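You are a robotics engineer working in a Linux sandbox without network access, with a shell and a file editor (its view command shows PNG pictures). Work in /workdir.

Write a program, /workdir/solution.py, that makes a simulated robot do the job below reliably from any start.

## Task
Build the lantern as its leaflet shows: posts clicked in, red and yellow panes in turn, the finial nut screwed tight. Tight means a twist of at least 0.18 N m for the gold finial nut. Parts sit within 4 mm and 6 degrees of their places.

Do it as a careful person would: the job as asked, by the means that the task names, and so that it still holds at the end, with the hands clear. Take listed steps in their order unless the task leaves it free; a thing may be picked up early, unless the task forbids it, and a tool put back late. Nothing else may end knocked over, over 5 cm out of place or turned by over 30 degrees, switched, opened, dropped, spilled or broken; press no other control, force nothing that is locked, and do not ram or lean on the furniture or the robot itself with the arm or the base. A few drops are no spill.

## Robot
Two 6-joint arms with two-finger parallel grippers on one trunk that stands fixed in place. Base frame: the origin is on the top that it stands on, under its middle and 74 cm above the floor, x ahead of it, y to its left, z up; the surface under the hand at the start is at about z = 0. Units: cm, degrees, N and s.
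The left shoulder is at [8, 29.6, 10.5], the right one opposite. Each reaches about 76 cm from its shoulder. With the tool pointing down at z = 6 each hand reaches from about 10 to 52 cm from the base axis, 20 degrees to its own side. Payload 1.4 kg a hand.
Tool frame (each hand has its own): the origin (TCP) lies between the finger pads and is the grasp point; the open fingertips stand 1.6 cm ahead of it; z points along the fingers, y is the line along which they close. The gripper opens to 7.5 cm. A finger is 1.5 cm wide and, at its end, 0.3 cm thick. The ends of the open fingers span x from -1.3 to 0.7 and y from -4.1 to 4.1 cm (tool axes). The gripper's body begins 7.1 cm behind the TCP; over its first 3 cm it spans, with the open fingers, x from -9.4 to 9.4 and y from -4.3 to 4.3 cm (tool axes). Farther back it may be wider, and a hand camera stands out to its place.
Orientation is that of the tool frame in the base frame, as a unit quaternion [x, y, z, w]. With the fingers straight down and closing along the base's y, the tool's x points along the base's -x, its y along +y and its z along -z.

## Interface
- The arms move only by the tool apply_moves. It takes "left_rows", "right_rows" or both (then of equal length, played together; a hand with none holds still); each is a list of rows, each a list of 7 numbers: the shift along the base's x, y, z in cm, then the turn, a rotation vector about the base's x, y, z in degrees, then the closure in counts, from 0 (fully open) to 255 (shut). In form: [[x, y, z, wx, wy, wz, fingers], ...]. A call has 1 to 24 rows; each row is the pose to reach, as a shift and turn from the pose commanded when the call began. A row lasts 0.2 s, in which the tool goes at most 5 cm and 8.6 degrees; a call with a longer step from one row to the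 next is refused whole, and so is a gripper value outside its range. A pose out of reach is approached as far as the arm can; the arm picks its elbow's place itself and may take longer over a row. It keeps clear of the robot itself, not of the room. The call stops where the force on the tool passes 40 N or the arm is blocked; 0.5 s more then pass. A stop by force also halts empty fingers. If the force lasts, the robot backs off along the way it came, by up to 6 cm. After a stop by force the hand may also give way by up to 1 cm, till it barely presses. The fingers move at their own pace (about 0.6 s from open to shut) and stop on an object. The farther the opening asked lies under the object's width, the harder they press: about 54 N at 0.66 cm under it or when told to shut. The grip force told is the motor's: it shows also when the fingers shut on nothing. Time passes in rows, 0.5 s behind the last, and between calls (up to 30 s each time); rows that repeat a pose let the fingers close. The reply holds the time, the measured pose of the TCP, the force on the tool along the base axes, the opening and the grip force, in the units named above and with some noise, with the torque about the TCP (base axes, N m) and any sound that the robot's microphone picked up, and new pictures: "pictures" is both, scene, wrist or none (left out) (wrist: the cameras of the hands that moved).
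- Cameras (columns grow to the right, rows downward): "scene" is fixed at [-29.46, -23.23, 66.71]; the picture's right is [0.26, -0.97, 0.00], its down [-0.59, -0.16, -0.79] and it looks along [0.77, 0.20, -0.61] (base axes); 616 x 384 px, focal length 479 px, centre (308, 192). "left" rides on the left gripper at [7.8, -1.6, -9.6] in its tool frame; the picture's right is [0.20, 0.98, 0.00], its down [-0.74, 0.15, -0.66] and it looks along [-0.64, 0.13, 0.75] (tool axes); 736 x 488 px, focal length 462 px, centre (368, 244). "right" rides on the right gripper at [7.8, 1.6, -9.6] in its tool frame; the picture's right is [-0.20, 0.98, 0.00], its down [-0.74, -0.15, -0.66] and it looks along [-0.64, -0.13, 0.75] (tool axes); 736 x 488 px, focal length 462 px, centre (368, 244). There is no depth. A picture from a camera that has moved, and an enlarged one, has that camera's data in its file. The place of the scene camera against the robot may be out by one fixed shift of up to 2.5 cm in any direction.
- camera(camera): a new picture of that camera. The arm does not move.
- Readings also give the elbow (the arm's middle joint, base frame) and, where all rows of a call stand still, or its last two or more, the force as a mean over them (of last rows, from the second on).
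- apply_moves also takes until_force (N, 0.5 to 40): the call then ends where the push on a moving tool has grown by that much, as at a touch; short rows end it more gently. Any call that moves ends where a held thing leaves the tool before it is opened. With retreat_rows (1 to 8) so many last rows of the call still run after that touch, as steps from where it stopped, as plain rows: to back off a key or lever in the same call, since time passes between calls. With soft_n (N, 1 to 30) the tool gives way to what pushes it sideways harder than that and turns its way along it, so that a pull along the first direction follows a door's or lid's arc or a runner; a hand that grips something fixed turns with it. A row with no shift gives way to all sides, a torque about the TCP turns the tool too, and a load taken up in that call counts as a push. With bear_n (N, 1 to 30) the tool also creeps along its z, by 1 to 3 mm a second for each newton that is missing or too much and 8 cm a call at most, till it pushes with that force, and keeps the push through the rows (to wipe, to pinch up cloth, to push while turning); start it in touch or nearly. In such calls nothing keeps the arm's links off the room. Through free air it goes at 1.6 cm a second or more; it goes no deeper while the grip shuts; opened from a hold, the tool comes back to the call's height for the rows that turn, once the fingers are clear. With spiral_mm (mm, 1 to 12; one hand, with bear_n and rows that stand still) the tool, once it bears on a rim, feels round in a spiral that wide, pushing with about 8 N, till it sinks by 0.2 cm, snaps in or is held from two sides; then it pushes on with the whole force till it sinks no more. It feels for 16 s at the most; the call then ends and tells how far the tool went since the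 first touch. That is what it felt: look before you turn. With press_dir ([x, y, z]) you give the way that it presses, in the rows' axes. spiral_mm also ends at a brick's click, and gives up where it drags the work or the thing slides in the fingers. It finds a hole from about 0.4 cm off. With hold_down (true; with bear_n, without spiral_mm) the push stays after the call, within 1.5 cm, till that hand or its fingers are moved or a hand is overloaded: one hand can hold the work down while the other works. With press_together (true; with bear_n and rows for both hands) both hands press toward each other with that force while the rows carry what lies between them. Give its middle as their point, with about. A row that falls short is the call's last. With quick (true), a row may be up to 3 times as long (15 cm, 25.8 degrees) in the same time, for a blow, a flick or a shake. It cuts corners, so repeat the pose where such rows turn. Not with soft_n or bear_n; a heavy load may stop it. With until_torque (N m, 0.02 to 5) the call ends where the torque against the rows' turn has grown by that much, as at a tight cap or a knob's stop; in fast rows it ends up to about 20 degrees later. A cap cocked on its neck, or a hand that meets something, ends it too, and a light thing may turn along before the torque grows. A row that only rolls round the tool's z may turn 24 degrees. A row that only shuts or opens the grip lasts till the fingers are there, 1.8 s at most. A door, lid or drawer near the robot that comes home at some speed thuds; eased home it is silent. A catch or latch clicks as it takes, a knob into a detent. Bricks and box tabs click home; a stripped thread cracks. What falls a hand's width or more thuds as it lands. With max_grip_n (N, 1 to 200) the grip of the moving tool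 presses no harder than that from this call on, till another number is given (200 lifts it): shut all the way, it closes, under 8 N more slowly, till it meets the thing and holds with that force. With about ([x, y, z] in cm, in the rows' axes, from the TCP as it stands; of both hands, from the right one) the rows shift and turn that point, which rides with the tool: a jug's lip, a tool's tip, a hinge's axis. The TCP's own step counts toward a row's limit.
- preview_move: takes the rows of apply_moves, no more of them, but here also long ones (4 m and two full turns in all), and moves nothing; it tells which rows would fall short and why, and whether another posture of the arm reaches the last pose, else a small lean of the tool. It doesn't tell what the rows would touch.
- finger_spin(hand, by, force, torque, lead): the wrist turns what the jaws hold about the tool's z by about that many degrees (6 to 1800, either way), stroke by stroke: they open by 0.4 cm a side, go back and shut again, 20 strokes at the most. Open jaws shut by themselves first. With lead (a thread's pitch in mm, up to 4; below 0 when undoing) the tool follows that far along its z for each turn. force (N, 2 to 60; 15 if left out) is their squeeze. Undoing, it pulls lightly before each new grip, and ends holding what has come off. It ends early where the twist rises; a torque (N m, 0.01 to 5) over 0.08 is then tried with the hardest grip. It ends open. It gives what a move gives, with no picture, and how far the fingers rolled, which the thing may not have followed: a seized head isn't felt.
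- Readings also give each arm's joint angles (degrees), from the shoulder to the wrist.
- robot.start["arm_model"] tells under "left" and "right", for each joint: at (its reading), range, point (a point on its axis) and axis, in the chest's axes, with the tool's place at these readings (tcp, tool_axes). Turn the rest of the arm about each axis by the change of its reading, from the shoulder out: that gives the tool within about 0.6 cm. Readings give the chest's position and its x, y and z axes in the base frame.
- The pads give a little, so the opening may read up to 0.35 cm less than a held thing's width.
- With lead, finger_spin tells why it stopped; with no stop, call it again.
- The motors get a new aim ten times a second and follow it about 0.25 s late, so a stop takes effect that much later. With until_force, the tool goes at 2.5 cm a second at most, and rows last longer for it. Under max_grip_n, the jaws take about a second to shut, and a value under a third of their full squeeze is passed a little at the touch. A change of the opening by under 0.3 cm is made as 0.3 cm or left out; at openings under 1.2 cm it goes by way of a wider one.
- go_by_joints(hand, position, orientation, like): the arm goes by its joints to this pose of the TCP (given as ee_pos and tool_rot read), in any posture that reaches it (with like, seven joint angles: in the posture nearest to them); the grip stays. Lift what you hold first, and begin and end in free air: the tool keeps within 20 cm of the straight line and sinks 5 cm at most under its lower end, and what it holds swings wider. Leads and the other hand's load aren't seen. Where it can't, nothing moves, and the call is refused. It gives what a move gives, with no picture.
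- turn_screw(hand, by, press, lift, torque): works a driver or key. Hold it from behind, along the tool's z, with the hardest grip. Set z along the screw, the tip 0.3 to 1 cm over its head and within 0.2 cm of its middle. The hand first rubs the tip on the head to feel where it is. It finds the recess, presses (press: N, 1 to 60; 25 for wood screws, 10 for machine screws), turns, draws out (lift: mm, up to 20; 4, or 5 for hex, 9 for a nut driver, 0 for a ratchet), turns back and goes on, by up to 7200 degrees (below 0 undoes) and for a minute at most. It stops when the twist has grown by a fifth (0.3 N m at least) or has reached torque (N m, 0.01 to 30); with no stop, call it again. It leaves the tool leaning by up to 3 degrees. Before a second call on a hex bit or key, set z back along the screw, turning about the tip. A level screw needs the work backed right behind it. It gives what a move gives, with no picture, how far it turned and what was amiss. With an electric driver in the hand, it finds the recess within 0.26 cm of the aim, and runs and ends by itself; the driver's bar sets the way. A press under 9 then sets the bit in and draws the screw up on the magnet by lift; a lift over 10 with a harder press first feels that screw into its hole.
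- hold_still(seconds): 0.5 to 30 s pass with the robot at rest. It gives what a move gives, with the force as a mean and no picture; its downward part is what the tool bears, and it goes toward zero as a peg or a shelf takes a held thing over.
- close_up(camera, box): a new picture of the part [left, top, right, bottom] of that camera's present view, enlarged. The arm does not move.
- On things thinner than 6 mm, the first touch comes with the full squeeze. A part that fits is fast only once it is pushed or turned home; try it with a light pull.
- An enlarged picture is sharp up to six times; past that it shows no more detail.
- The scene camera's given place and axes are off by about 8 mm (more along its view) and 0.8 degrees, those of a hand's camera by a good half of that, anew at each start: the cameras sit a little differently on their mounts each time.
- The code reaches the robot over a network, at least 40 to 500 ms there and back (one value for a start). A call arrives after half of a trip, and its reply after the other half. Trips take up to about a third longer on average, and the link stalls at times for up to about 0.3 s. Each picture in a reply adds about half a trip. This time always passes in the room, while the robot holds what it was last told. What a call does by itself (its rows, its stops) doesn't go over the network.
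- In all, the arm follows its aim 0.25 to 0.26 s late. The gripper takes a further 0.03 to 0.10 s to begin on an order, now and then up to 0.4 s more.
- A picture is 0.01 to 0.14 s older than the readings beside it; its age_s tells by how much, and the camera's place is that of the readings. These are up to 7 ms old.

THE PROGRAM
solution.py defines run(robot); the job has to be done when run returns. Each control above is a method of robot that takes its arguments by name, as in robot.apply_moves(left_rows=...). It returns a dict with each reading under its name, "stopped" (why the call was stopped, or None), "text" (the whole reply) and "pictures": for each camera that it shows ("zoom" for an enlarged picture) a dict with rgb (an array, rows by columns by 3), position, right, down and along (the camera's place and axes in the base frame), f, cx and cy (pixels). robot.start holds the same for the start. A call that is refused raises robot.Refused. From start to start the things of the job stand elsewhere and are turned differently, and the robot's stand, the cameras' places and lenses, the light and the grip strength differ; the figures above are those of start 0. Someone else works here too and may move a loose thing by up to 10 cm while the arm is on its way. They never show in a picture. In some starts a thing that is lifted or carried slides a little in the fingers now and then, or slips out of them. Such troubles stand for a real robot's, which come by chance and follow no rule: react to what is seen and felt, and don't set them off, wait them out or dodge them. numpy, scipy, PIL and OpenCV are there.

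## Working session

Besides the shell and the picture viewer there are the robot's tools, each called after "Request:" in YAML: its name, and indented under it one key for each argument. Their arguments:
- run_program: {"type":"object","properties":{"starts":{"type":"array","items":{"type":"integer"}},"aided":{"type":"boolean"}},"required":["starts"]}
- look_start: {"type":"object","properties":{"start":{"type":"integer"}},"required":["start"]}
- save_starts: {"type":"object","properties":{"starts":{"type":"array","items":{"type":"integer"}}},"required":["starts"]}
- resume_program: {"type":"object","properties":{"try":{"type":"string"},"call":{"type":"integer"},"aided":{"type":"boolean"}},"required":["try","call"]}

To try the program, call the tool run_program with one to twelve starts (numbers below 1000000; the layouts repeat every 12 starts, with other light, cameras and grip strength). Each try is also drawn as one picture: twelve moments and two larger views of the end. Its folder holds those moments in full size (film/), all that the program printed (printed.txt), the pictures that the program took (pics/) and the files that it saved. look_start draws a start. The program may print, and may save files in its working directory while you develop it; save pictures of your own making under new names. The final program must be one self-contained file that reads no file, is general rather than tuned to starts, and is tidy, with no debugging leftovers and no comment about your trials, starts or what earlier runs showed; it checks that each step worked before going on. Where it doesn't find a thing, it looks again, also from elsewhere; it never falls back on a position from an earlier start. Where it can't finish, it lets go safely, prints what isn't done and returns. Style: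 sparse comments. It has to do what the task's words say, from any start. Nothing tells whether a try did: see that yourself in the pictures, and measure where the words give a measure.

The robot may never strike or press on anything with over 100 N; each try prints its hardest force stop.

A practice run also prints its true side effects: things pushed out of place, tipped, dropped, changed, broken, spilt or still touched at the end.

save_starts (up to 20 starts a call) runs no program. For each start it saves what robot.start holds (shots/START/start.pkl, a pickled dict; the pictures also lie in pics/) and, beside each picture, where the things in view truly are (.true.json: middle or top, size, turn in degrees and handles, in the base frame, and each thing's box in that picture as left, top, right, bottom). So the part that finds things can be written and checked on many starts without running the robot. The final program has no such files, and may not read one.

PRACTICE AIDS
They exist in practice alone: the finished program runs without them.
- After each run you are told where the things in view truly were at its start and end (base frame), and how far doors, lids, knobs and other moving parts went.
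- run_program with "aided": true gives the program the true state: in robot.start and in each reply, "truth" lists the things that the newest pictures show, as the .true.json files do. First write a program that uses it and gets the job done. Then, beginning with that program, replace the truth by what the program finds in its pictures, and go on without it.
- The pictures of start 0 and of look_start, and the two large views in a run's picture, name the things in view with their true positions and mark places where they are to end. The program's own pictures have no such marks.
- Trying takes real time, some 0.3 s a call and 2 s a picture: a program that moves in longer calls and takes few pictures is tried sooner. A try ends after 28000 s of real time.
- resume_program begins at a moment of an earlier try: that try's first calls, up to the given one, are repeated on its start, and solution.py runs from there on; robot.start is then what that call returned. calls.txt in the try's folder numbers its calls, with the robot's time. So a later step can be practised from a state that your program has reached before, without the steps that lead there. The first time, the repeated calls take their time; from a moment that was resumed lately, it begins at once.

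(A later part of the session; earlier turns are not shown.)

```bash
cd /workdir; cat src/b_shapes.py; cat src/f_survey.py
```

```text
# ------------------------------------------------------------------ shapes

# Brightness, redness and yellowness of each material against the table's (see tone).
TONES = {
    "table": (0, 0, 0), "wood": (-0.4, 0.28, -0.11), "post": (-0.66, 0.37, -0.05), "hole": (-1.05, 0.42, -0.11),
    "white": (0.17, -0.12, -0.15), "shade": (-0.3, -0.12, -0.15), "red": (-0.33, 0.9, -0.1), "yellow": (-0.24, 0.14, 0.67),
    "gold": (-0.27, 0.16, 0.6), "cream": (0.2, -0.09, -0.05), "tan": (0.03, -0.04, -0.005), "grey": (0.03, -0.075, -0.09),
    "hand": (-0.57, -0.08, -0.13), "unknown": (0, 0, 0)}
MATERIAL = {name: i for i, name in enumerate(TONES)}
TONE = np.array(list(TONES.values()))
DECK, CIRCLE, APOTHEM, ROOF_SEAT, NUT_SEAT, ROD_TOP = 2.6, 7.23, 6.26, 9.9, 13.5, 14.3
RACK_SLOTS = list(product((-4.3, 4.3), (-7.5, 0, 7.5)))


class Piece:
    """A convex piece of a thing. Marks lie on a surface; quiet pieces only hide others."""

    def __init__(self, points, material, mark=False, quiet=False):
        self.points = P = np.asarray(points, float)
        self.material, self.mark, self.quiet = MATERIAL[material], mark, quiet or material == "unknown"
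        hull = ConvexHull(P)
        self.planes = np.unique(np.round(hull.equations, 4), axis=0)
        face = np.repeat(np.arange(len(hull.simplices)), 3)
        other = hull.neighbors.ravel()
        n1, n2 = hull.equations[face, :3], hull.equations[other, :3]
        keep = (face < other) & ((n1 * n2).sum(1) < 0.99995)
        self.ends = hull.simplices[:, [[1, 2], [0, 2], [0, 1]]].reshape(-1, 2)[keep]
        self.n1, self.n2 = n1[keep], n2[keep]
        self.centre = (P.min(0) + P.max(0)) / 2
        self.radius = norm(P - self.centre, axis=1).max()


def lathe(profile, n=24, at=(0, 0)):
    a = np.arange(n) * 2 * np.pi / n
    return np.array([(at[0] + r * np.cos(t), at[1] + r * np.sin(t), z) for z, r in profile for t in a])


def block(x, y, z0, z1, at=(0, 0)):
    return np.array([(at[0] + i * x / 2, at[1] + j * y / 2, z) for i in (-1, 1) for j in (-1, 1) for z in (z0, z1)])


def rounded(x, y, r, z0, z1):
    corner = lathe([(z0, r), (z1, r)], 8)
    return np.concatenate([corner + (i * (x / 2 - r), j * (y / 2 - r), 0) for i in (-1, 1) for j in (-1, 1)])


SHAPE = {
    "base": [Piece(lathe([(0.1, 9.4), (0.76, 9.4), (0.82, 9.34)], 6), "wood"),
             Piece(lathe([(0.3, 8.95), (DECK - 0.06, 8.95), (DECK, 8.89)], 6), "wood"),
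             Piece(lathe([(DECK, 0.38), (ROD_TOP - 0.15, 0.38), (ROD_TOP, 0.26)], 16), "gold")]
    + [Piece(lathe([(DECK - 0.02, 0.56), (DECK - 0.01, 0.56)], 16, (CIRCLE, 0)) @ rz(a).T, "hole", mark=True)
       for a in range(0, 360, 60)]
    + [Piece(block(0.51, 5.28, DECK - 0.02, DECK - 0.01, (APOTHEM, 0)) @ rz(a).T, "hole", mark=True)
       for a in range(30, 360, 60)],
    "roof": [Piece(lathe([(0, 9.41), (1.1, 9.41)], 6), "wood"),
             Piece(lathe([(1.1, 9.41), (1.4, 3)], 6), "red"),
             Piece(lathe([(1.3, 5.5), (2.7, 1.9)], 6), "red", quiet=True),
             Piece(lathe([(2.1, 1.9), (3.58, 1.9)]), "red", quiet=True),
             Piece(lathe([(3.58, 1.9), (3.6, 1.9)]), "gold"),
             Piece(lathe([(3.6, 0.5), (3.61, 0.5)], 16), "hole", mark=True)],
    "post": [Piece(lathe(profile, 16), "post") for profile in (
        [(0, 0.3), (0.15, 0.44), (1.2, 0.44)], [(1.2, 0.675), (2.4, 0.675), (2.6, 0.565)],
        [(2.6, 0.565), (2.8, 0.675), (3.05, 0.675), (3.3, 0.605)], [(3.3, 0.605), (6.9, 0.605)],
        [(6.9, 0.605), (7.15, 0.675), (7.4, 0.675), (7.6, 0.565)], [(7.6, 0.565), (7.8, 0.675), (8.9, 0.675), (9, 0.575)])],
    "red": [Piece(block(5.06, 0.39, 0, 9.1), "red")],
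    "yellow": [Piece(block(5.06, 0.39, 0, 9.1), "yellow")],
    "nut": [Piece(lathe([(0, 1.37), (1.44, 1.37)]), "gold"),
            Piece(lathe([(1.44, 0.58), (1.86, 0.97), (2.42, 1.19), (3, 1.07), (3.7, 0.32)]), "gold")],
    "post rack": [Piece(rounded(12, 19, 0.4, 0.17, 2), "white")],
    "pane rack": [Piece(rounded(16, 19, 0.4, 0.17, 2), "white")]
    + [Piece(block(5.28, 0.51, 1.89, 1.9, at), "shade", mark=True) for at in RACK_SLOTS],
    "finger": [Piece([(0.75, -0.08, 1.39), (0.75, 0.17, 1.39), (-0.51, -0.09, 1.38), (-0.51, 0.25, 1.38),
                      (0.79, 0.05, -1.31), (0.79, 0.63, -1.31), (-1.7, 0.4, -1.31)], "hand"),
               Piece([(-0.51, -0.09, 1.38), (0.79, 0.05, -1.31), (0.79, 0.63, -1.31), (-4.39, 0.12, -2.87), (-4.8, 1, -2.87),
                      (0.79, 2.2, -5.09), (0.23, 2.52, -6.77), (0.2, 0.4, -6.77), (-6.2, 0.5, -6.77), (-6.2, 1.8, -6.77)], "hand")],
    "palm": [Piece(points, "unknown") for points in (
        block(10.4, 9, -9.4, -6.7, (-4.3, 0)), block(11, 13, -7.4, -6.4, (-4.4, 0)), block(4, 4, -6.7, -4.9, (-7.8, 0)),
        lathe([(-24, 3.6), (-9, 3.2)], 8, (-4.4, 0)), block(7, 1.2, -12.6, -11.3, (2, 0)))],
    "lens": [Piece(block(3.6, 3.6, -3.4, 0), "unknown")]}


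def discs(*rows):
    return [Piece(lathe([(z0, r), (z1, r)], 24 if r > 1 else 16), material, mark=r < 1) for z0, z1, r, material in rows]


# The ring's faces are bright only where they look up, so it has a shape for standing, lying and standing upside down.
RING = {1: discs((0, 1.4, 2.1, "grey"), (1.4, 4.38, 2, "tan"), (4.38, 4.4, 2, "cream"), (4.4, 4.41, 0.5, "gold")),
        0: discs((0, 0.02, 2.1, "tan"), (0.02, 1.4, 2.1, "white"), (1.4, 4.38, 2, "cream"), (4.38, 4.4, 2, "tan")),
        -1: discs((-0.01, 0, 0.5, "hand"), (0, 0.02, 2.1, "white"), (0.02, 1.4, 2.1, "grey"), (1.4, 4.4, 2, "tan"))}


PRINT = {"red": ("red", 7.05), "yellow": ("gold", 7.75)}
WORKTOP = np.array([p for p in spots(np.arange(2, 64, 4), np.arange(-46, 43, 4), 2) if p[0] > 16 or abs(p[1]) < 20])


class Survey:
    """Finds the things on the table with the hands' cameras, from high above them."""

    def __init__(self, room):
        self.room, self.shots, self.shown = room, [], {}
        self.calibrated = self.begun = False

    def lookouts(self, arm):
        """Poses and postures with the hand clear above everything."""
        q = rad(arm.random.uniform((-100, -45, 55, 45, -50, -110), (100, 30, 140, 83, 50, 110), (14000, 6)))
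        T = arm.true(q)[0]
        q = q[(T[:, 2, 3] > 16.5) & (T[:, 2, 3] < 32) & (T[:, 2, 2] < -0.6) & (T[:, 0, 3] > 0)]
        q = q[(arm.lowest(q) > 15.5) & (arm.clearance(q) > 1.6)]
        return arm.true(q)[0], q

    def shoot(self, arm, T, score):
        arm.travel_to_one(T[np.argsort(-score)])
        self.shots.append(Shot(arm.robot.camera(camera=arm.name)["pictures"][arm.name], arm))
        return self.shots[-1]

    def sweep(self):
        """New shots that cover the worktop, each time from other places, and most of all where something was lost."""
        self.shots, need = [], np.where(WORKTOP[:, 1] < 27, 1., 0)
        if self.begun and self.room.lost:
            need += cdist(WORKTOP, [t.place for t in self.room.lost]).min(1) < 30
        for arm in self.room.arms:
            def covered(T):
                sight = (T @ arm.camera.T)[..., None, :3, 3] - WORKTOP
                return arm.sees(T, WORKTOP) * ramp(norm(sight, axis=-1), 75, 35) * ramp(unit(sight)[..., 2], 0.25, 0.7)

            T, _ = self.lookouts(arm)
            side = ramp((WORKTOP[:, 1] + 8) * np.sign(arm.root[1]), -30, 5) + 0.2
            for _ in range(4 if len(T) else 0):
                self.shoot(arm, T, covered(T) @ (need * side))
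                need *= 1 - 0.8 * covered(arm.hand.T)
            arm.park()
        print("  sweep", len(T), np.percentile(need, (50, 80, 95)).round(2))  #D

    def close_in(self, place):
        """More shots of one place, from new sides."""
        for arm in self.room.arms:
            T, q = arm.viewpoints(place, (22, 40), n=6000)
            T = T[arm.lowest(q) > 15.5]
            for _ in range(2 if len(T) else 0):
                been = unit([s.camera.place - place for s in self.shots if s.shows(*s.project([place]))[0]] or [UP])
                self.shoot(arm, T, -(unit((T @ arm.camera.T)[:, :3, 3] - place) @ been.T).max(1))
            arm.park()

    def stock(self, rack):
        """The parts that stand in a rack; of the panes, the three least red ones are yellow."""
        seats, redness = rack_seats(rack), []
        for seat in seats:
            face = apply(seat.node.world(), spots(np.linspace(-2, 2, 5), [0], (6, 7, 8, 8.7)))
            red, gold = (sum(shot.colours(name, face)[0].sum() for shot in self.shots) for name in ("red", "gold"))
            redness.append((red + 1) / (red + gold + 2))
        return [Node("yellow" if seat.kind == "red" and share < np.median(redness) else seat.kind, seat.node.T, rack)
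                for seat, share in zip(seats, redness)]

    def match(self, thing, parts, on_table=True):
        """Fits a thing and the parts on it to the nearest shots; tells how well these show it, from 0 to 1."""
        middle, slack = apply(thing.T, [(0, 0, 1.5)]), 1 if self.calibrated else 7
        shots = [s for s in self.shots if s.shows(*s.project(middle))[0]]
        shots = sorted(shots, key=lambda s: norm(s.camera.place - middle))[:5]
        self.shown = {}
        if not shots:
            return np.nan
        targets = [thing, *parts]
        free = {s.camera: (s.camera.T.copy(), spread(0.15 * slack, 0.35 * slack)) for s in shots}
        free.update({part: (part.T, spread(0.1, 1)) for part in parts})
        free[thing] = resting(thing, 1.5, 15) if on_table else (thing.T, spread(1, 15))
        fit = Fit([(s, targets) for s in shots], free, targets + [t for t in self.room.things if t not in targets])
        if not self.calibrated or thing.kind in BIG:
            fit.rough(2 if self.calibrated else 4)
        share, length = fit.refine((1.2, 0.8, 0.5, 0.25)).support()
        for node in free.keys() - {thing}:
            node.T = free[node][0]
        self.shown = {t: fit.support([t])[0] for t in targets if fit.support([t])[1] > 25}
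        return share * length / (length + 8)

    def reversed(self, thing):
        """Whether a fallen pane has its print where its plain foot should be."""
        if thing.kind not in PRINT:
            return False
        colour, z = PRINT[thing.kind]
        patch = spots(np.linspace(-0.4, 0.4, 5), [0], np.linspace(-0.3, 0.3, 5))
        foot, top = (np.sum([shot.colours(colour, apply(thing.T, patch + h * UP)) for shot in self.shots], (0, 2)) for h in (9.1 - z, z))
        print("  print", foot, top)  #D
        return foot[0] * top[1] < top[0] * foot[1]

    def search_seats(self, part):
        """Looks for a lost part in the empty seats."""
        room = self.room
        for seat in room.seats:
            if seat.takes(part) and seat.holder in room.things:
                twin, before = Node(part.kind, seat.node.T, seat.holder), seat.holder.T
                self.match(seat.holder, [t for t in room.things if t.parent is seat.holder] + [twin])
                seat.holder.T = before
                print("  seat", part.kind, seat.node.place, self.shown.get(twin))  #D
                if self.shown.get(twin, 0) > 0.65:
                    room.lost.remove(part)
                    room.things.append(twin)
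                    seat.part, seat.loose = twin, seat.holder.kind == "base" and part.kind in ("post", "nut")
                    return True
        return False

    def guesses(self, kind, pattern, old, again):
        """Poses of a stencil that match, and whether they are on the table.

        A big thing may not have moved at all. A part may have fallen onto something: near the place where it was lost,
        or else onto one big thing after the other.
        """
        room, place = self.room, old[:3, 3]
        if self.begun and kind in BIG and place[2] < 0.5:
            yield old, True
        allowed = np.min([norm(GROUND[..., :2] - arm.root[:2], axis=2) for arm in room.arms], 0) < 62
        for other in room.things + room.fixed:
            if other.parent is None:
                allowed &= gap_to(other, GROUND + (0, 0, 0.5)) > 0
        yield from ((T, True) for T in scan(self.shots, pattern, allowed))
        if self.begun and kind in LYING:
            big = sorted((t.place for t in room.of(*BIG)), key=lambda p: norm(p - place))
            place = [place, *big][again % (len(big) + 1)]
            self.close_in(place * (1, 1, 0) + 3 * UP)
            keep_heap(self, kind, place)  #D
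            yield from ((T, False) for T in scan_heap(self.shots, pattern, place, room.things, room.left.random))

    def doubles(self, thing):
        """Whether a part would lie where another one of its shape is known to be."""
        others = [t for t in self.room.things if BULK[t.kind] == BULK[thing.kind]]
        return any(np.mean(gap_to(t, apply(thing.T, CARGO[thing.kind][:, :3])) < 0.4) > 0.3 for t in others)

    def search(self, thing, again):
        """Looks for a lost thing in the present shots; the more often it has looked, the less will do."""
        room, old = self.room, thing.T
        parts = [t for t in room.lost if t.parent is thing]
        fresh = "rack" in thing.kind and not self.begun
        pattern = PATTERNS["roofed" if any(t.kind == "roof" for t in parts) else thing.kind]
        if "rack" in thing.kind and self.begun and (len(parts) < 4 or again % 2):
            pattern = pattern._replace(stencil=[points for points in pattern.stencil if points[0] == "white"])
        best = (0.55 + self.begun * max(0.15 - 0.05 * again, 0), None, None)
        for T, on_table in self.guesses(thing.kind, pattern, old, again):
            tried = []  #D
            for P in pattern.poses if self.begun or thing.kind == "nut" else pattern.poses[:1]:
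                thing.T = T @ P
                load = self.stock(thing) if fresh else parts
                support = self.match(thing, load, on_table) - apart(thing.T, old)[1] / 6000 - 0.1 * self.reversed(thing)
                tried.append(support)  #D
                if support - 0.05 * (not on_table) > best[0] and not self.doubles(thing):
                    best = (support, thing.T, load)
            print("  scan" if on_table else "  heap", thing.kind, T[:3, 3], np.sort(tried)[::-1][:3].round(2))  #D
            if best[0] > 0.75:
                break
        _, T, load = best
        thing.T = old if T is None else T
        if T is None:
            return False
        room.lost = [t for t in room.lost if t is not thing and t not in load]
        room.things += [thing, *load]
        if fresh:
            for seat, part in zip(rack_seats(thing), load):
                seat.part = part
                room.seats.append(seat)
        if self.calibrated:
            room.widen([thing])
        return True

    def find(self):
        """Searches for all that is lost, and looks again from elsewhere while something still is."""
        room = self.room
        for again in range(5):
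            if again and room.lost:
                self.sweep()
            for thing in sorted((t for t in room.lost if t.parent is None), key=lambda t: -BULK[t.kind][0][1]):
                if not self.search_seats(thing):
                    self.search(thing, again)
                found_of(self, thing)  #D
        if self.calibrated:
            self.shots = []
        if any(t.kind == "base" for t in room.lost):
            raise Trouble("the base is nowhere to be seen")

    def review(self):
        """Checks that everything is where it was, and finds what is not."""
        room = self.room
        fast = [s.part for s in room.seats if s.holder.kind == "base" and s.kind in ("ring", "post") and not s.loose]
        self.sweep()
        for thing in [t for t in room.things if t.parent is None]:
            family, old = room.family(thing), thing.T
            support = self.match(thing, [t for t in family if t is not thing])
            print("  review", thing.kind, round(support, 2), np.round(apart(old, thing.T), 1), np.round(list(self.shown.values()), 1))  #D
            if support < 0.65 and self.shown.get(thing, 0) < 0.8:
                thing.T = old
                room.things = [t for t in room.things if t not in family]
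                room.lost += family
            else:
                for part in [part for part, share in self.shown.items() if share < 0.35 and part not in (thing, *fast)]:
                    room.lose(part)
        self.find()

    def fit_mount(self, arm):
        """Finds how the camera sits on its hand, from the outlines of the open and the shut fingers."""
        start, free = arm.robot.start, {arm.camera: (arm.mount, spread([0.4, 0.4, 0.7], 0.45))}
        looks = [(View(start["pictures"][arm.name], arm.camera), arm.shape(start[f"{arm.name}_width"]))]
        fit = Fit(looks, free)

        def led_by(look):
            return lambda: Fit([look], free).rough(1.6).refine((0.8, 0.6, 0.4)) and fit.refine((0.4, 0.2, 0.1))

        for _ in range(4):
            looks.append((arm.look(), arm.shape(arm.width)))
            arm.camera.T = arm.mount
            fit.best_of(*map(led_by, looks))
            print("mount", arm.name, np.round([fit.support(view=v)[0] for v, _ in looks], 2), twist_of(inv(arm.mount) @ arm.camera.T)[:3])  #D
            if fit.support(view=looks[-1][0])[0] > 0.6:
                break
            arm.travel_to_one(self.lookouts(arm)[0])
        arm.park()

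    def sightings(self, arm, base):
        """Postures of the arm, each with the hand's pose against the base as its camera saw it."""
        been, seen = [arm.q], []
        T, q = arm.viewpoints(base.place + (0, 0, 3), (22, 36), n=6000)
        T, q = (x[arm.lowest(q) > 15.5] for x in (T, q))
        while len(seen) < 4 and len(been) - len(seen) < 3:
            shot = self.shoot(arm, T, norm(q[:, None] - np.array(been), axis=2).min(1))
            been.append(arm.q)
            fit = Fit([(shot, [base])], {shot.camera: (shot.camera.T.copy(), spread(1, 3))}, [base])
            share, length = fit.rough(4).refine((1.2, 0.8, 0.5, 0.25, 0.15)).support()
            print("  sighting", arm.name, round(share, 2), round(length))  #D
            if share > 0.7 and length > 150:
                seen.append((arm, arm.q, inv(base.T) @ shot.camera.T @ inv(arm.camera.T)))
        arm.park()
        return seen

    def calibrate(self, base):
        """Finds the joints' zero errors from sightings of the base; tells whether these agreed."""
        arms = self.room.arms
        seen = [s for arm in arms for s in self.sightings(arm, base)]
        if len(seen) < 8:
            return False

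        def misses(x):
            T, out = pose((x[0], x[1], 0), rz(x[2])), [x[3:] / np.tile(np.repeat([rad(1.5), 0.1, rad(0.4)], (6, 3, 3)), 2)]
            for arm, q, relative in seen:
                y = x[3:].reshape(2, 12)[arms.index(arm)]
                model = forward(arm.root, q + y[:6])[0] @ pose(y[6:9], expm(y[9:]))
                out.append(twist_of(inv(model) @ T @ relative) / np.repeat([0.1, rad(0.2)], 3))
            return np.concatenate(out)

        found = least_squares(misses, np.r_[base.place[:2], heading(base.T[:3, 0]), np.zeros(24)], x_scale="jac")
        print("calib", np.round(np.sqrt(np.mean(found.fun[24:] ** 2)), 2), (found.x[:2] - base.place[:2]).round(2))  #D
        if np.sqrt(np.mean(found.fun[24:] ** 2)) > 2:
            return False
        base.T = pose((*found.x[:2], 0), rz(found.x[2]))
        for arm, y in zip(arms, found.x[3:].reshape(2, 12)):
            arm.zero, arm.tool = y[:6], pose(y[6:9], expm(y[9:]))
            arm.put(arm.q)
        for shot in self.shots:
            shot.camera.T = shot.arm.true(shot.q)[0] @ shot.arm.camera.T
        return True

    def begin(self):
        """Gets to know the arms and the kit, and gives the base."""
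        room, base = self.room, Node("base", np.eye(4))
        for arm in room.arms:
            arm.rise()
        for arm in room.arms:
            self.fit_mount(arm)
        for _ in range(4):
            room.things, room.lost = [], [base]
            self.sweep()
            self.find()
            if self.calibrate(base):
                break
        else:
            raise Trouble("the sightings of the base do not agree")
        self.calibrated = True
        room.lost = [Node(kind, np.eye(4)) for kind in ("pane rack", "post rack", "roof", "ring", "nut")]
        keep_survey(self)  #D
        self.find()
        if room.lost:
            raise Trouble(f"the {room.lost[0].kind} is nowhere to be seen")
        room.widen([base])
        room.floor, self.begun = 0, True
        return base
```

```bash
cd /workdir; cat w/lib.py | head -60; cat w/x6.py; grep -n "keep_survey" -A12 w/aid.py | head -40; cat w/t87.py
```

```text
import glob
exec(''.join(open(f).read() for f in sorted(glob.glob('/workdir/src/*.py'))))
exec(open('/workdir/w/dev.py').read());exec(open('/workdir/w/aid.py').read())
np.set_printoptions(suppress=True,precision=2,linewidth=180)
class Fake:
    class Refused(Exception): pass
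    def __init__(s,start): s.start=start
def loadfit(run,n):
    k=pickle.load(open(f'{run}/k{n:04d}.pkl','rb'));P=sorted((f for f in glob.glob(run+'/pics/*.png') if '/000_' not in f),key=lambda f:int(f.split('/')[-1].split('_')[0]))
    N=[Node(kind,T) for kind,T,_ in k['nodes']]
    for nd,(_,_,p) in zip(N,k['nodes']): nd.parent=None if p is None else N[p]
    looks=[]
    for (pos,f,i),c,T in k['looks']:
        p=loadpng(P[i-1]);assert norm(p['position']-pos)<.05,(p['position'],pos)
        looks.append((View(p,N[c]),[N[t] for t in T]))
    return Fit(looks,{N[i]:x for i,x in k['free'].items()},[N[i] for i in k['things']]),k['truth']
def loadjob(run,n):
    job=loads(open(f'{run}/s{n:04d}.pkl','rb').read(),None);job.room.whim=0;return job
def loadshots(job,run,a,b):
    out=[]
    for f in sorted(glob.glob(run+'/pics/*.png'),key=lambda f:int(f.split('/')[-1].split('_')[0])):
        n,name=f.split('/')[-1][:-4].split('_')
        if a<=int(n)<=b and name in HANDS:
            p=loadpng(f);arm=getattr(job.room,name);o=job.room.other(arm)
            for x in (arm,o): x.shift,x.skew,x.width=np.zeros(3),np.eye(3),0
            o.put(o.solve(o.parking())[0]);arm.put(inverse(arm.root,campose(p)@inv(arm.mount))[0]);out.append(Shot(p,arm));out[-1].name=n
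    return out
class Done(BaseException): pass
_run=run
import builtins
def print(*a,**k):
    if 'offline' not in vars(TAP[0]):
        with open('log.txt','a') as f: builtins.print(*a,file=f)
    if str(a[0]).startswith(('Setback','Giving','Not done','The lantern','cpu','  PRESS','A post')): builtins.print(*[str(x)[:160] for x in a[:4]],'[%d]'%TAP[0].n)
_pe=traceback.print_exc
traceback.print_exc=lambda **k:print('Setback-TB',traceback.format_exc()[-1500:])
def run(robot):
    robot=Tap(robot)
    try:
        if 'STATE' in globals():
            job=loads(zlib.decompress(base64.b64decode(STATE)),robot);robot.n=STATE_N
            fresh=globals().get('upgrade');fresh and fresh(job)
            job.build()
        else: _run(robot)
    except Done: pass
    except Exception: traceback.print_exc()
    print('cpu',round(time.process_time()),'MB',__import__('resource').getrusage(0).ru_maxrss//1024,'calls',robot.n,'pics',robot.pics,'t',robot.last['time'])
def peek(job,tag): pass
def nut_hook(*a): pass
98:def keep_survey(sv):
99-    if not TAP: return
100-    shots,sv.shots=sv.shots,[]
101-    for a in sv.room.arms: a.reply=None
102-    open(f'v{TAP[0].n:04d}.pkl','wb').write(dumps((sv,[(s.key,s.arm,s.q,s.camera.T,s.other_q) for s in shots])));sv.shots=shots
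103-_si=Shot.__init__
104-def _shot_init(s,p,arm): _si(s,p,arm);s.other_q=arm.room.other(arm).q
105-Shot.__init__=_shot_init
106-def tell_plan(job,seat):
107-    p=job.plan;print(seat.kind.upper(),'' if p.seat is seat else 'DETOUR',p.seat.node.place.round(1),round(p.score,1),p.arm.name,'lean',angle(p.pick[:3,2],-UP).round(),angle(p.place[:3,2],-UP).round())
108-np.set_printoptions(suppress=True,precision=2,linewidth=200,legacy='1.25')
109-def keep_heap(sv,kind,place):
110-    if not TAP or 'offline' in vars(TAP[0]): return
import sys,time
sys.path.insert(0,'w')
exec(open('w/lib.py').read())
FULL=SHAPE['pane rack']
for l in open(sys.argv[1]):
    run,n=l.split()[:2];n=int(n);R=[]
    for m in (FULL[:1],FULL):
        SHAPE['pane rack']=m
        fit,_=loadfit(run,n);rack=[t for t in fit.looks[0][1] if t.kind=='pane rack'][0]
        held=[t for t in fit.looks[0][1] if t.parent is not None and t.parent.kind=='palm'];hand=fit.looks[0][0].camera.parent
        for h in held: fit.free[h]=in_grip(h)
        cm=1.2 if fit.free[hand][1][0,0]<8 else 0.8 if fit.free[hand][1][0,0]<15 else 0.5
        fam=[t for t in fit.looks[0][1] if t not in held]
        coarse=Fit([(v,fam) for v,_ in fit.looks[:2]],fit.free,fit.things)
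        fit.best_of(lambda: fit.refine([c for c in (1.2, 0.8, 0.5) if c <= cm] + [0.25, 0.15]),lambda: coarse.rough(1.5 * cm) and fit.refine())
        for h in held:
            if fit.support([h])[0]<0.9: fit=trace_slide(fit,h)
        near=min((t for t in fam if t is not rack),key=lambda t:norm(t.place-hand.place),default=rack)
        R.append((fit.support([rack]),fit.support(held or fam),inv(rack.world())@held[0].world() if held else inv(near.world())@hand.T))
    print(run[5:],n,len(fit.looks),'held' if held else 'free',cm,'rack %.2f %d > %.2f %d'%(*R[0][0],*R[1][0]),'part %.2f > %.2f'%(R[0][1][0],R[1][1][0]),'diff %.2f %.1f'%apart(R[0][2],R[1][2]),(R[1][2]-R[0][2])[:3,3].round(2),flush=True)
```

```bash
cd /workdir; cat src/g_job.py
```

```text
# ----------------------------------------------------------------- handling

# Points that the watching hand should see, from the mouth of each seat.
SIGHTS = {"post": [(0, 0, 0.2), (0, 0, 0.9), (0, 0, 2), (0, 0, 5)], "ring": [(0, 0, -6), (0, 0, -0.5), (0, 0, 0.5), (0, 0, 2)],
          "red": [(x, 0, z) for x in (-2.2, 2.2) for z in (0.3, 1, 4, 8)], "nut": [(0, 0, z) for z in (-0.4, 0.5, 1.5, 3)],
          "roof": [(0, 0, -7), *lathe([(1.5, 10)], 6), *lathe([(-11, 10)], 3)]}
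SIGHTS["yellow"] = SIGHTS["red"]
IN_GRIP_PUSH, THUMB_PUSH, TWIST, PITCH = 26, 40, 0.3, 0.125
ASIDE = 0.17 * np.array([(0, 0), (1, 0), (-1, 0), (0, 1), (0, -1), (2, 0), (-2, 0), (1, 1), (-1, -1), (1, -1), (-1, 1)])


def in_grip(part, askew=0.7):
    """What is known of a part's pose in the fingers: it can slide and swing between them, but a pane stays square to them."""
    T = part.T.copy()
    if part.kind in PRINT:
        T = pose(R=expm(np.cross(T[:3, :3] @ np.round(T[1, :3]), (0, 1, 0)))) @ T
    A = np.kron(np.eye(2), T[:3, :3])
    cov = np.linalg.inv(A.T @ spread([0.2, 0.04, 0.2], [askew, 0.5, askew]) @ A)
    about, pinch = T[1, :3], inv(T)[:3, 3]
    sway = rad(3) * np.r_[np.cross(pinch, about), about]
    cov[5, 5] += rad(4) ** 2 * (part.kind == "roof")
    return T, np.linalg.inv(cov + np.outer(sway, sway))


def trace_slide(fit, part):
    """A new fit for a part that has slid or swung far in the fingers, if there is a clearly better one; else the old."""
    start, poses, tried = fit.free[part][0], [node.T for node in fit.nodes], []
    for sway, slide in [*product((4, -4, 13, -13), [0]), *product((0, -9, 9, -18, 18), (0, -0.7, 0.7, -1.4, 1.4, -2))]:
        part.T = pose(R=ry(sway)) @ start @ pose((0, 0, slide))
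        alone = Fit([(view, [part]) for view, _ in fit.looks], {part: in_grip(part, 0.1)}, fit.things)
        share, length = alone.refine((0.5, 0.25)).support()
        tried.append((share * length / (length + 8), part.T))
    part.T = max(tried, key=lambda trial: trial[0])[1]
    new = Fit(fit.looks, {**fit.free, part: in_grip(part)}, fit.things).refine((0.25, 0.15))
    if new.support([part])[0] > fit.support([part])[0] + 0.09:
        return new
    for node, T in zip(fit.nodes, poses):
        node.T = T
    return fit


class Job:
    def __init__(self, robot):
        self.robot, self.room = robot, Room(robot)
        self.survey, self.base, self.steps, self.plan = Survey(self.room), None, [], None
        self.fumbles = self.retries = 0

    def fix(self, arms, anchor, cm, loose=None, glance=False):
        """Looks with these hands and refines their poses, the anchor's and those of the parts on it or in a hand."""
        family = self.room.family(anchor)
        held = [arm.held for arm in arms if arm.held]
        free = {arm.hand: (arm.hand.T.copy(), spread(0.4 * cm, 0.6 * cm)) for arm in arms}
        free.update({part: in_grip(part) for part in held})
        free.update({part: (part.rest, spread(0.3, 4) if part is loose else spread(0.1, 1)) for part in family if part.parent})
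        free[anchor] = resting(anchor, 0.4 * cm, 12 * cm) if anchor.kind == "nut" or anchor.axis[2] < 0.9 else resting(anchor, 0.15, 0.6)
        views = [arm.look(extent(family + held, 1.5)) for arm in arms]
        close = [arm.look(extent(held, 1)) for arm in arms if held and not arm.held and cm <= 0.5]
        fit = Fit([(view, family + held) for view in views + close], free, self.room.in_sight())
        before = {node: node.T for node in free}
        keep(self, fit)  #D
        coarse = Fit([(view, family) for view in views], free, fit.things)
        fit.best_of(lambda: fit.refine([c for c in (1.2, 0.8, 0.5) if c <= cm] + [0.25, 0.15]),
                    lambda: coarse.rough(1.5 * cm) and fit.refine())
        for part in held:
            if fit.support([part])[0] < (0.9 if part.kind in PRINT else 0.6) and not glance:
                old = fit  #D
                fit = trace_slide(fit, part)
                print("  slid", np.round([old.support([part])[0], fit.support([part])[0]], 2), np.round(apart(before[part], part.T), 1)) if fit is not old else 0  #D
        report(self, fit, ("glance " if glance else "fix ") + anchor.kind)  #D
        (share, length), least = fit.support(family), 0.55 if cm > 0.5 else 0.45
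        wrong = any(s < least - 0.1 and n > 25 for s, n in (fit.support(family, view) for view in views))
        if glance or wrong or share < least or length < 15:
            for node, T in before.items():
                node.T = T
            if wrong or not glance:
                raise Trouble(f"the {anchor.kind} is not seen where it was")
        for arm in arms:
            arm.trust()
        return fit

    def glance(self, arm, anchor):
        """A check on the way that the anchor is still there."""
        return lambda: arm.sees(arm.hand.T, extent([anchor])).any() and self.fix([arm], anchor, 1.2, glance=True)

    def vantage(self, arm, work, q, points):
        """Rates postures q of the other arm for watching the points while this arm goes through the postures work."""
        other = self.room.other(arm)
        T, gap = other.true(q)[0], other.clearance(q, 7.5, beside=[*work, arm.q])
        eye = (T @ other.camera.T)[:, :3, 3]
        shut, wide = other.sees(T, points), other.sees(T, points, True)
        shown = np.where((wide.sum(1) > shut.sum(1))[:, None], wide, shut)
        sight = points + unit(eye[:, None] - points)[:, None] * np.arange(1, 22, 0.4)[:, None, None]
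        B, r = arm.balls(work[-1:], cargo=False)
        coarse = sight[:, ::2]
        shown &= (cdist(coarse.reshape(-1, 3), B[0]) > r + 0.2).all(1).reshape(coarse.shape[:3]).all(1)
        for thing in self.room.things:
            if arm.hand not in thing.chain() and norm(thing.place - points[0]) < 30:
                shown &= (gap_to(thing, sight) > 0.1).all(1) | (gap_to(thing, points) < 0)
        way, across = unit(points.mean(0) - eye), arm.true(work[-1])[0][:3, 1]
        score = (8 * shown.mean(1) + 4 * np.minimum(np.abs(way @ across), 0.8) - norm(points.mean(0) - eye, axis=1) / 20
                 - 2 * np.abs(way[:, 2] + 0.55) + np.minimum(gap, 3.5) / 2 + np.minimum(other.lowest(q), 16) / 5
                 - 2 * np.maximum(np.abs(q[:, 0]) - 1, 0))
        return score - (gap < 2) * (14 - 3 * gap), gap > 1.8

    def watch(self, arm, anchor, points, poses):
        """Sets the other hand where its camera sees the points while this one works at the poses, if there is a way."""
        other, work = self.room.other(arm), arm.solve(np.array(poses))[0]
        q = other.lookouts(points.mean(0))
        q = np.r_[other.q[None], q[np.argsort(-other.clearance(q, 7.5, beside=work[-1:]))[:200]]]
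        score, safe = self.vantage(arm, work, q, points)
        for scatter in (0.2, 0.15, 0.1):
            more = np.repeat(q[np.argsort(-score)[:15]], 10, 0) + other.random.normal(0, scatter, (150, 6))
            more = np.clip(more, *EASY)
            q, score, safe = (np.concatenate(x) for x in zip((q, score, safe), (more, *self.vantage(arm, work, more, points))))
        order = np.argsort(-score)
        T = other.true(q[order[safe[order]]])[0]
        print("  watch", len(T), score.max().round(1), (T[:1] @ other.camera.T)[:, :3, 3].round(), deg(q[order[0]]).round())  #D
        there = other.travel_to_one(T, self.glance(other, anchor))
        if there and other.sees(other.hand.T, points, True).sum() > other.sees(other.hand.T, points).sum():
            other.jaws(7.5)
        return there

    def spares(self, planner, many=False):
        kind = planner.part.kind
        if kind in ("ring", "roof", "nut"):
            return planner.table_seats(many)
        free = [seat for seat in self.room.seats if seat.takes(planner.part)]
        slots = [seat.twin() for seat in free if seat.holder is self.base and many and kind != "post"]
        flat = planner.table_seats(many) if planner.part.parent is None else []
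        return slots + flat + [seat for seat in free if seat.holder is not self.base]

    def best_move(self, parts, seat):
        """Of these parts the one to take for the seat, and the plan for its next move; or None."""
        planners = [Planner(self.room, part) for part in parts]
        plans = [planner.direct(seat) for planner in planners]
        for many in (False, True):
            for k, planner in enumerate(planners if max((plan.score for plan in plans), default=0) < 2 else []):
                plan = planner.detour(seat, self.spares(planner, many))
                if plan and plan.score - 3 > plans[k].score:
                    plans[k] = plan._replace(score=plan.score - 3)
        moves = [(part, plan) for part, plan in zip(parts, plans) if plan.score > -np.inf]
        return max(moves, key=lambda move: move[1].score, default=None)

    def choose(self, seat):
        """The next move for this seat. Parts that lie about or are at a stopover come before those in the racks.

        A part on the table that the fingers can't get at is first shoved into the open; then there is no move yet.
        A slot that no pane can be brought to gets one from another slot.
        """
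        parts = [part for part in self.room.of(seat.kind) if part not in [s.part for s in self.steps]]
        about = [part for part in parts if part.parent in (None, self.base)]
        move = self.best_move(about, seat) if self.fumbles < 3 else None
        self.fumbles %= 3
        if not move and any(self.shove(part) for part in about if part.parent is None):
            return None
        move = move or self.best_move([part for part in parts if part not in about], seat)
        if not move and parts and seat.kind in PRINT:
            move = self.best_move([s.part for s in self.steps if s.kind == seat.kind and s.part], seat)
        if not move:
            raise Trouble(f"no way to grasp the {seat.kind} and bring it in" if parts else f"no {seat.kind} is to be seen")
        return move

    def shove(self, part):
        """Pushes a part toward open table with the shut fingertips; tells whether there was a way to."""
        push = Planner(self.room, part).shove()
        if not push:
            return False
        arm, T, shift = push
        print("SHOVE", part.kind, arm.name, T[:3, 3], shift)  #D
        self.park(self.room.other(arm))
        arm.jaws(0)
        arm.travel(backed(shifted(T, 0.4 * UP), 5))
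        if arm.slide(shifted(T, 0.8 * UP), 0.8, until_force=20):
            arm.settle(shifted(T, 0.6 * UP), 0.15, 2)
            self.touch(arm, lambda d=(0, 0, 0): shifted(T, d), 0)
            arm.nudge(max(arm.lag() - 0.1, 0) * UP)
            arm.nudge(shift, 0.5, until_force=20)
            show(arm, f"shoved {(arm.hand.T - T)[:3, 3].round(1)}")  #D
        part.T = shifted(part.T, (arm.hand.T - T)[:3, 3] * (1, 1, 0))
        arm.slide(shifted(arm.hand.T, 3 * UP - 0.7 * unit(shift)))
        self.room.lose(part)
        self.look_over()
        return True

    def look_over(self):
        self.park(*self.room.arms)
        self.survey.review()

    def onward(self, arm, seats):
        """A new plan for the part that is already in the hand: into one of these seats, a spare one, or onto the table.

        The more often this grasp has failed, the sooner the part is put down.
        """
        planner, self.retries = Planner(self.room, arm.held), self.retries + 1
        choices = seats, self.spares(planner), self.spares(planner, True), planner.table_seats(True, (30, 60, 90))
        for seats in choices[3 if self.retries > 3 else self.retries // 3:]:
            plans = [planner.as_held(arm, self.plan.hold, s) for s in seats if not s.part]
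            if plans and max(plan.score for plan in plans) > -np.inf:
                return max(plans, key=lambda plan: plan.score)
        raise Trouble(f"no place to bring the {arm.held.kind} to")

    def approach(self, part, plan):
        """Brings the open hand before the part, whose frame is first turned into the like one that the plan means."""
        arm, anchor, spin = plan.arm, part.chain()[-1], inv(part.world()) @ plan.pick @ inv(plan.grasp)
        part.T, part.rest = part.T @ spin, part.rest @ spin
        self.park(self.room.other(arm))
        arm.jaws(plan.hold.opening)
        arm.travel(backed(plan.pick, 5), self.glance(arm, anchor))
        self.fix([arm], anchor, 1.2)
        if arm.solve(np.array([backed(part.world() @ plan.grasp, cm) for cm in (0, 1.5)]))[1].min() < 1:
            raise Trouble(f"the {part.kind} lies otherwise than planned")

    def grasp(self, part, plan):
        arm, hold, goal = plan.arm, plan.hold, lambda d=(0, 0, 0): shifted(part.world() @ plan.grasp, d)
        self.approach(part, plan)
        try:
            if not (arm.slide(backed(goal(), 1.5)) and arm.settle(backed(goal(), 1.5), 0.15, 1)):
                raise Trouble(f"the hand was stopped near the {part.kind}")
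            seen = self.fix([arm], part.chain()[-1], 0.5).support([part])[0]
            feels = bool(hold.low) and not part.parent
            T = goal(feels * (0.7 - hold.low) * UP)
            if not ((part.parent or arm.nudge(T[:3, 3] - arm.hand.place, 0.3, until_force=25)) and arm.settle(T, 0.1, 3)):
                self.fumbles = 3
                raise Trouble(f"the hand was stopped at the {part.kind}")
            if feels:
                self.touch(arm, goal, hold.low)
            if arm.lag() > 0.5:
                arm.nudge((arm.lag() - 0.2) * UP)
            arm.jaws(0, max_grip_n=hold.grip)
            show(arm, "closed")  #D
            if not max(hold.width - 0.5, 0.15) < arm.width < hold.width + 0.4:
                if seen < 0.4:
                    self.room.lose(part)
                raise Trouble(f"the fingers did not get the {part.kind}")
        except Trouble:
            self.withdraw(plan)
            raise

    def take(self, part, plan):
        arm = plan.arm
        self.fumbles += 1
        self.grasp(part, plan)
        self.fumbles = self.retries = 0
        self.room.unseat(part)
        part.attach(arm.hand)
        part.T[1, 3] -= apply(part.T, (0, 0, plan.hold.height))[1]
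        arm.held, arm.span = part, arm.width
        arm.nudge((0, 0, 3), 0.7)

    def withdraw(self, plan):
        plan.arm.jaws(plan.hold.opening)
        plan.arm.slide(backed(plan.arm.hand.T, 5))

    def aim(self, part, plan):
        """A function that gives the tool's pose with the part at a shift from its seat."""
        seat = plan.seat
        now = inv(seat.node.world()) @ plan.place @ part.T
        wanted = min(seat.poses, key=lambda T: apart(T, now)[1])
        if seat.holder and TURNS[part.kind] > 6:
            wanted = wanted @ pose(R=rz(heading((inv(wanted) @ now)[:3, 0])))
        return lambda d=(0, 0, 0): shifted(seat.node.world() @ wanted @ inv(part.T), d)

    def sight(self, arm, holder, cm):
        """Both hands look at the held part and at where it is to go."""
        fit = self.fix([arm, self.room.other(arm)], holder, cm)
< truncated lines 268-278 >
...der))  #D
            if norm(arm.hand.place - goal(over)[:3, 3] - before) < 0.25 and apart(arm.hand.T, goal(over))[1] < 2:
                break
        aside = rz(heading(arm.hand.place - self.room.other(arm).camera.place))[:, :2] @ aside
        arm.steady(goal(over + aside))
        return lambda d=(0, 0, 0): goal(aside + d)

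    def lower(self, arm, goal, z, step=0.4, **options):
        """Lowers the part to z over its seat; tells whether it followed."""
        force = arm.force[2]
        ran = arm.nudge(goal((0, 0, z))[:3, 3] - arm.hand.place, step, **options)
        show(arm, f"lower {z:.1f} at {(arm.hand.T - goal())[:3, 3].round(2)}")  #D
        return ran and (arm.hand.T - goal())[2, 3] - z < (0.45 if arm.force[2] - force < 4 else 0.28)

    def creep(self, arm, goal, z):
        """Like lower, but in small steps that each steer the part's foot back over its seat."""
        foot, lag, height = arm.held.T[:3, 3], arm.lag(), lambda: (arm.hand.T - goal())[2, 3]
        for _ in range(8):
            miss = apply(arm.to_read(goal()), foot) - apply(arm.reading, foot)
            if not arm.nudge((*miss[:2] / 2, -0.2)) or arm.lag() - lag > 0.45 or height() < z + 0.15:
                break
        show(arm, f"creep {z:.1f} at {(arm.hand.T - goal())[:3, 3].round(2)}")  #D
        return height() < z + 0.35

    def seek(self, arm, goal):
        """Feels round for the rod with a part that hangs on it, for as long as the part sinks; tells whether it is down."""
        heights = [np.inf, (arm.hand.T - goal())[2, 3]]
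        while 0.5 < heights[-1] < heights[-2] - 0.5:
            arm.play([arm.command] * 2, bear_n=10, spiral_mm=4, press_dir=[0, 0, -1])
            show(arm, f"seek at {(arm.hand.T - goal())[:3, 3].round(2)}")  #D
            arm.command = arm.reading.copy()
            heights.append((arm.hand.T - goal())[2, 3])
        return heights[-1] < 0.5

    def enter(self, plan, goal):
        """Lowers the part into its seat. After a miss it aims aside, first along the watching camera's sight."""
        arm, seat = plan.arm, plan.seat
        arm.clicked = False
        for aside in ASIDE * (1.7 if seat.kind == "roof" else 1):
            aimed, within = self.hover(plan, goal, aside), max(seat.mouth - 0.8, 0)
            if self.creep(arm, aimed, within) if seat.kind in PRINT else self.lower(arm, aimed, within, 0.3):
                for z in (1, -0.05) if seat.kind == "ring" else (-0.05,):
                    self.lower(arm, aimed, z, 0.5, until_force=18)
            if (arm.hand.T - goal())[2, 3] < 0.5 or seat.kind == "roof" and self.seek(arm, goal):
                return aimed()
            arm.slide(goal(seat.shifts()[-1]), 0.5)
        raise Trouble(f"the {seat.kind} does not go in")

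    def press(self, arm, T, most):
        """Presses straight down over the pose T till a click is heard, and eases off."""
        for _ in range(16):
            if arm.clicked or arm.force[2] > most or arm.hand.place[2] < T[2, 3] - 0.5:
                break
            ran = arm.settle(pose((*T[:2, 3], arm.hand.place[2] - 0.3), T[:3, :3]), 0, 1)
            show(arm, f"press at {(arm.hand.T - T)[:3, 3].round(2)} {apart(arm.hand.T, T)[1]:.1f}")  #D
            if not ran:
                break
        arm.slide(arm.hand.T, 0.5)

    def thumb(self, arm, post):
        """Presses a post home with the shut fingertips."""
        back = arm.hand.T
        tip = apply(pose(R=back[:3, :3]), [(-0.4, 0, 1.4), (0.65, 0, 1.4)])
        goal = lambda z: pose(apply(post.world(), (0, 0, 9 + z)) - tip[np.argmin(tip[:, 2])], back[:3, :3])
        arm.jaws(0, max_grip_n=200)
        arm.slide(goal(1.2))
        arm.settle(goal(0.6), 0.08)
        arm.clicked = False
        self.press(arm, goal(0), THUMB_PUSH)
        arm.slide(goal(1.2), 0.5)
        arm.slide(back)

    def let_go(self, plan, T, loose=False):
        """Notes that the part is now in its seat, at T."""
        part, plan.arm.held = plan.arm.held, None
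        part.parent, part.T, plan.seat.part, plan.seat.loose = None, T, part, loose
        part.attach(plan.seat.holder)
        part.rest = part.T.copy()

    def confirm(self, plan):
        """Sees that the part sits in its seat."""
        seat, part = plan.seat, plan.seat.part
        fit = self.fix([plan.arm, self.room.other(plan.arm)], seat.holder, 0.8, loose=part)
        middle = (0, 0, BULK[part.kind][-1][3] / 2)
        cm, degrees = norm(apply(part.T, middle) - apply(part.rest, middle)), angle(part.axis, UP)
        if part.kind == "roof":
            degrees = 2 * apart(part.T, part.rest)[1]
        print("  confirm", part.kind, np.round(fit.support([part]), 2), round(cm, 2), round(degrees, 1), true_of(self, part))  #D
        if fit.support([part])[0] < 0.45 or cm > 0.6 or degrees > 8:
            if fit.support([part])[0] < 0.6:
                self.room.lose(part)
            seat.part, part.rest = None, part.T.copy()
            raise Trouble(f"the {part.kind} does not sit right")

    def set_down(self, part, plan):
        arm, seat, goal = plan.arm, plan.seat, self.aim(part, plan)
        self.park(self.room.other(arm))
        arm.travel(goal(seat.shifts()[0]))
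        if arm.slide(goal(seat.shifts()[-1]), 0.5, until_force=20):
            self.lower(arm, goal, -0.15, 0.3)
        self.let_go(plan, goal() @ part.T if seat.settled is None else seat.node.world() @ seat.settled)
        self.withdraw(plan)

    def put(self, part, plan):
        arm, seat, goal = plan.arm, plan.seat, self.aim(part, plan)
        if not seat.holder:
            return self.set_down(part, plan)
        points = apply(seat.node.world(), np.array(SIGHTS[part.kind]) + (0, 0, seat.mouth))
        poses = [backed(goal(), 5), *(move @ goal() for move in seat.moves()), goal((0, 0, seat.mouth))]
        self.park(self.room.other(arm))
        arm.travel(goal(seat.shifts()[0]), self.glance(arm, seat.holder))
        if not self.watch(arm, seat.holder, points, poses):
            arm.park()
            self.watch(arm, seat.holder, points, poses)
            arm.travel(goal(seat.shifts()[0]))
        self.sight(arm, seat.holder, 1.2)
        clicks = part.kind == "post" and seat.holder is self.base
        try:
            for d in seat.shifts()[:-1]:
                arm.settle(goal(d), 0.2, 2)
            if part.kind == "nut":
                return self.thread(plan, goal)
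            home = self.enter(plan, goal)
            if clicks:
                self.press(arm, home, IN_GRIP_PUSH)
        except Trouble:
            if arm.held:
                for d in seat.shifts()[::-1]:
                    arm.slide(goal(d), 0.8)
            raise
        self.let_go(plan, goal() @ part.T, clicks and not arm.clicked)
        self.withdraw(plan)
        self.confirm(plan)

    def touch(self, arm, goal, below=0.2):
        """Lowers the tool toward the goal till it bears on something; gives its pose there."""
        lag, force, height = arm.lag(), arm.force[2], lambda: (arm.hand.T - goal())[2, 3]
        for _ in range(14):
            ran = arm.settle(goal((0, 0, height() - 0.15)), 0, 1)
            show(arm, f"touch {(arm.hand.T - goal())[:3, 3].round(2)}")  #D
            if not ran or arm.lag() - lag > 0.3 or arm.force[2] > max(force, 2) + 9 or height() < -below:
                break
        return goal((0, 0, height()))

    def stroke_ends(self, arm, T, centre):
        """How far the hand can turn from the pose T about the rod, clockwise and back."""
        q, room = arm.solve(orbit(T, centre, np.arange(-130, 131, 5)))
        ok = (room > 5) & (np.abs(q[:, 4]) < 1.2) & (arm.clearance(q, 4.6, False, self.room.family(self.base)) > 0.5)
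        on, back = (5 * np.argmin(np.r_[side, False]) for side in (ok[25::-1], ok[27:]))
        on = min(on, max(65, 130 - back))
        return -on, min(back, 130 - on)

    def thread(self, plan, goal):
        """Starts the nut on the rod, and tries with a light pull whether it has caught."""
        arm, nut = plan.arm, plan.arm.held
        for aside in ASIDE:
            aimed = self.hover(plan, goal, aside)
            arm.nudge((0, 0, 0.4))
            free, T = arm.lag(), self.touch(arm, aimed)
            centre = (T @ nut.T)[:3, 3]
            end, start = self.stroke_ends(arm, T, centre)
            end = max(end, -FIRST_TURN)
            arm.swing(shifted(T, -0.2 * UP), centre, end, until_torque=TWIST)
            show(arm, f"first turn {end} {start} free {free:.2f}")  #D
            arm.slide(shifted(orbit(T, centre, end), 0.5 * UP))
            show(arm, "pull")  #D
            if arm.lag() < free - 0.17:
                arm.slide(orbit(T, centre, end))
                self.let_go(plan, orbit(T, centre, end) @ nut.T, True)
                return self.screw(plan, T)
            arm.swing(shifted(T, 0.5 * UP), centre, min(start, 30))
            arm.swing(shifted(T, 0.8 * UP), centre, 0)
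        raise Trouble("the nut does not catch on the thread")

    def tighten(self, arm, T, centre, end, friction):
        """Turns the nut on in small steps; tells whether its twist, less the joints' friction, came up to TWIST."""
        for degrees in np.arange(arm.turned(T) - 2, end - 5, -2)[:12]:
            arm.play([arm.to_read(orbit(T, centre, degrees))] * 2)
            show(arm, f"tighten {degrees:.0f} {friction:.2f}")  #D
            if arm.torque[2] - friction > TWIST:
                print(f"The nut's twist is {arm.torque[2] - friction:.2f} N m.")
                return True
        return False

    def screw(self, plan, T):
        """Screws the nut tight in strokes from the tool pose T. It bears down a little, so that the base does not turn along."""
        arm, seat, nut = plan.arm, plan.seat, plan.seat.part
        centre, top, turned, friction, tight = nut.place, nut.T[2, 3], 0, [0.1], False
        other = self.room.other(arm)
        level = T = shifted(T, (centre[2] + plan.hold.height - apply(T, (0, 0, 1.2))[2]) * UP)
        arm.jaws(plan.hold.opening)
        try:
            other.travel_to_one(other.parking()[None])
            end, start = self.stroke_ends(arm, T, centre)
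            print("  strokes", end, start, centre)  #D
            while not tight:
                if turned > 9 * 360 or start - end < 40:
                    raise Trouble("the nut does not come tight")
                nut.T[2, 3] = nut.rest[2, 3] = max(top - turned / 360 * PITCH, NUT_SEAT)
                level = shifted(T, (max(nut.T[2, 3], min(top, NUT_SEAT + 0.35)) - top) * UP)
                arm.swing(level, centre, start)
                arm.settle(orbit(level, centre, start), 0.1, 1)
                arm.jaws(0, max_grip_n=plan.hold.grip)
                bearing = shifted(level, -0.3 * UP)
                ran = 2.1 < arm.width < 3.1 and arm.swing(bearing, centre, end, until_torque=0.22)
                show(arm, f"turn {start - arm.turned(T):.0f} {turned:.0f}")  #D
                if not 2.1 < arm.width < 3.1:
                    raise Trouble("the nut is not between the fingers")
                if ran and arm.torque[2] < np.median(friction) + 0.15:
                    friction.append(arm.torque[2])
                else:
                    tight = self.tighten(arm, bearing, centre, end, np.median(friction))
                    peek(self, "tightened")  #D
                turned += max(start - arm.turned(T), 20)
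                arm.jaws(plan.hold.opening)
        finally:
            arm.jaws(plan.hold.opening)
            arm.swing(level, centre, 0)
            self.withdraw(plan)
        nut.T[2, 3] = nut.rest[2, 3] = NUT_SEAT
        seat.loose = False
        self.confirm(plan)

    def secure(self, seat):
        """Comes back to a post that has not clicked, or to a nut that is not tight."""
        part = seat.part
        self.plan = plan = Planner(self.room, part).in_place(seat)
        if plan.score == -np.inf:
            raise Trouble(f"no way to get at the {part.kind}")
        if part.kind == "nut":
            self.grasp(part, plan)
            return self.screw(plan, plan.arm.hand.T)
        self.approach(part, plan)
        for _ in range(2):
            self.thumb(plan.arm, part)
            seat.loose = not plan.arm.clicked
            self.confirm(plan)
            if not seat.loose:
                return
        print("A post was pressed hard, but no click was heard.")
        seat.loose = False

    def park(self, *arms):
        """Parks these arms; if one finds no way, the other arm makes room first."""
        for arm in arms:
            try:
                arm.park()
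            except Trouble:
                self.room.other(arm).make_room()
                arm.park()

    def open_seats(self):
        return [seat for seat in self.steps if not seat.part or seat.loose]

    def advance(self, seat):
        """One move toward filling this seat."""
        part = self.plan and self.plan.arm.held
        if part:
            self.plan = self.onward(self.plan.arm, [seat] if self.plan.hold.use == "final" and part.kind == seat.kind else [])
        elif seat.part:
            return self.secure(seat)
        else:
            move = self.choose(seat)
            if not move:
                return
            part, self.plan = move
            tell_plan(self, seat)  #D
            self.take(part, self.plan)
        self.put(part, self.plan)

    def build(self):
        """Goes through the leaflet. After a setback, and at the end, it looks everything over."""
        self.base = self.base or self.survey.begin()
        self.steps = self.steps or lantern_seats(self.base, self.room.arms)
        self.room.seats += [s for s in self.steps if s not in self.room.seats]
        moves, unsure = Counter(), False
        while unsure or self.open_seats():
            seat = next(iter(self.open_seats()), None)
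            moves[seat] += 1
            if moves[seat] > 24:
                raise Trouble("too many setbacks")
            try:
                if unsure:
                    self.look_over()
                    unsure = False
                else:
                    checkpoint(self)  #D
                    self.room.whim = np.clip(0.4 * (moves[seat] - 3), 0, 2)
                    self.advance(seat)
                    unsure = not self.open_seats()
            except (Trouble, ValueError, self.robot.Refused) as trouble:
                traceback.print_exc() if not isinstance(trouble, Trouble) else 0  #D
                print("Setback:", trouble)
                unsure = True

    def leave(self):
        """Sets down what a hand still holds, and takes the hands clear."""
        for _ in range(3):
            try:
                if self.plan and self.plan.arm.held:
                    self.plan = self.onward(self.plan.arm, [])
                    self.put(self.plan.arm.held, self.plan)
                return self.park(*self.room.arms)
            except (Trouble, ValueError, self.robot.Refused) as trouble:
                print("Setback:", trouble)
```

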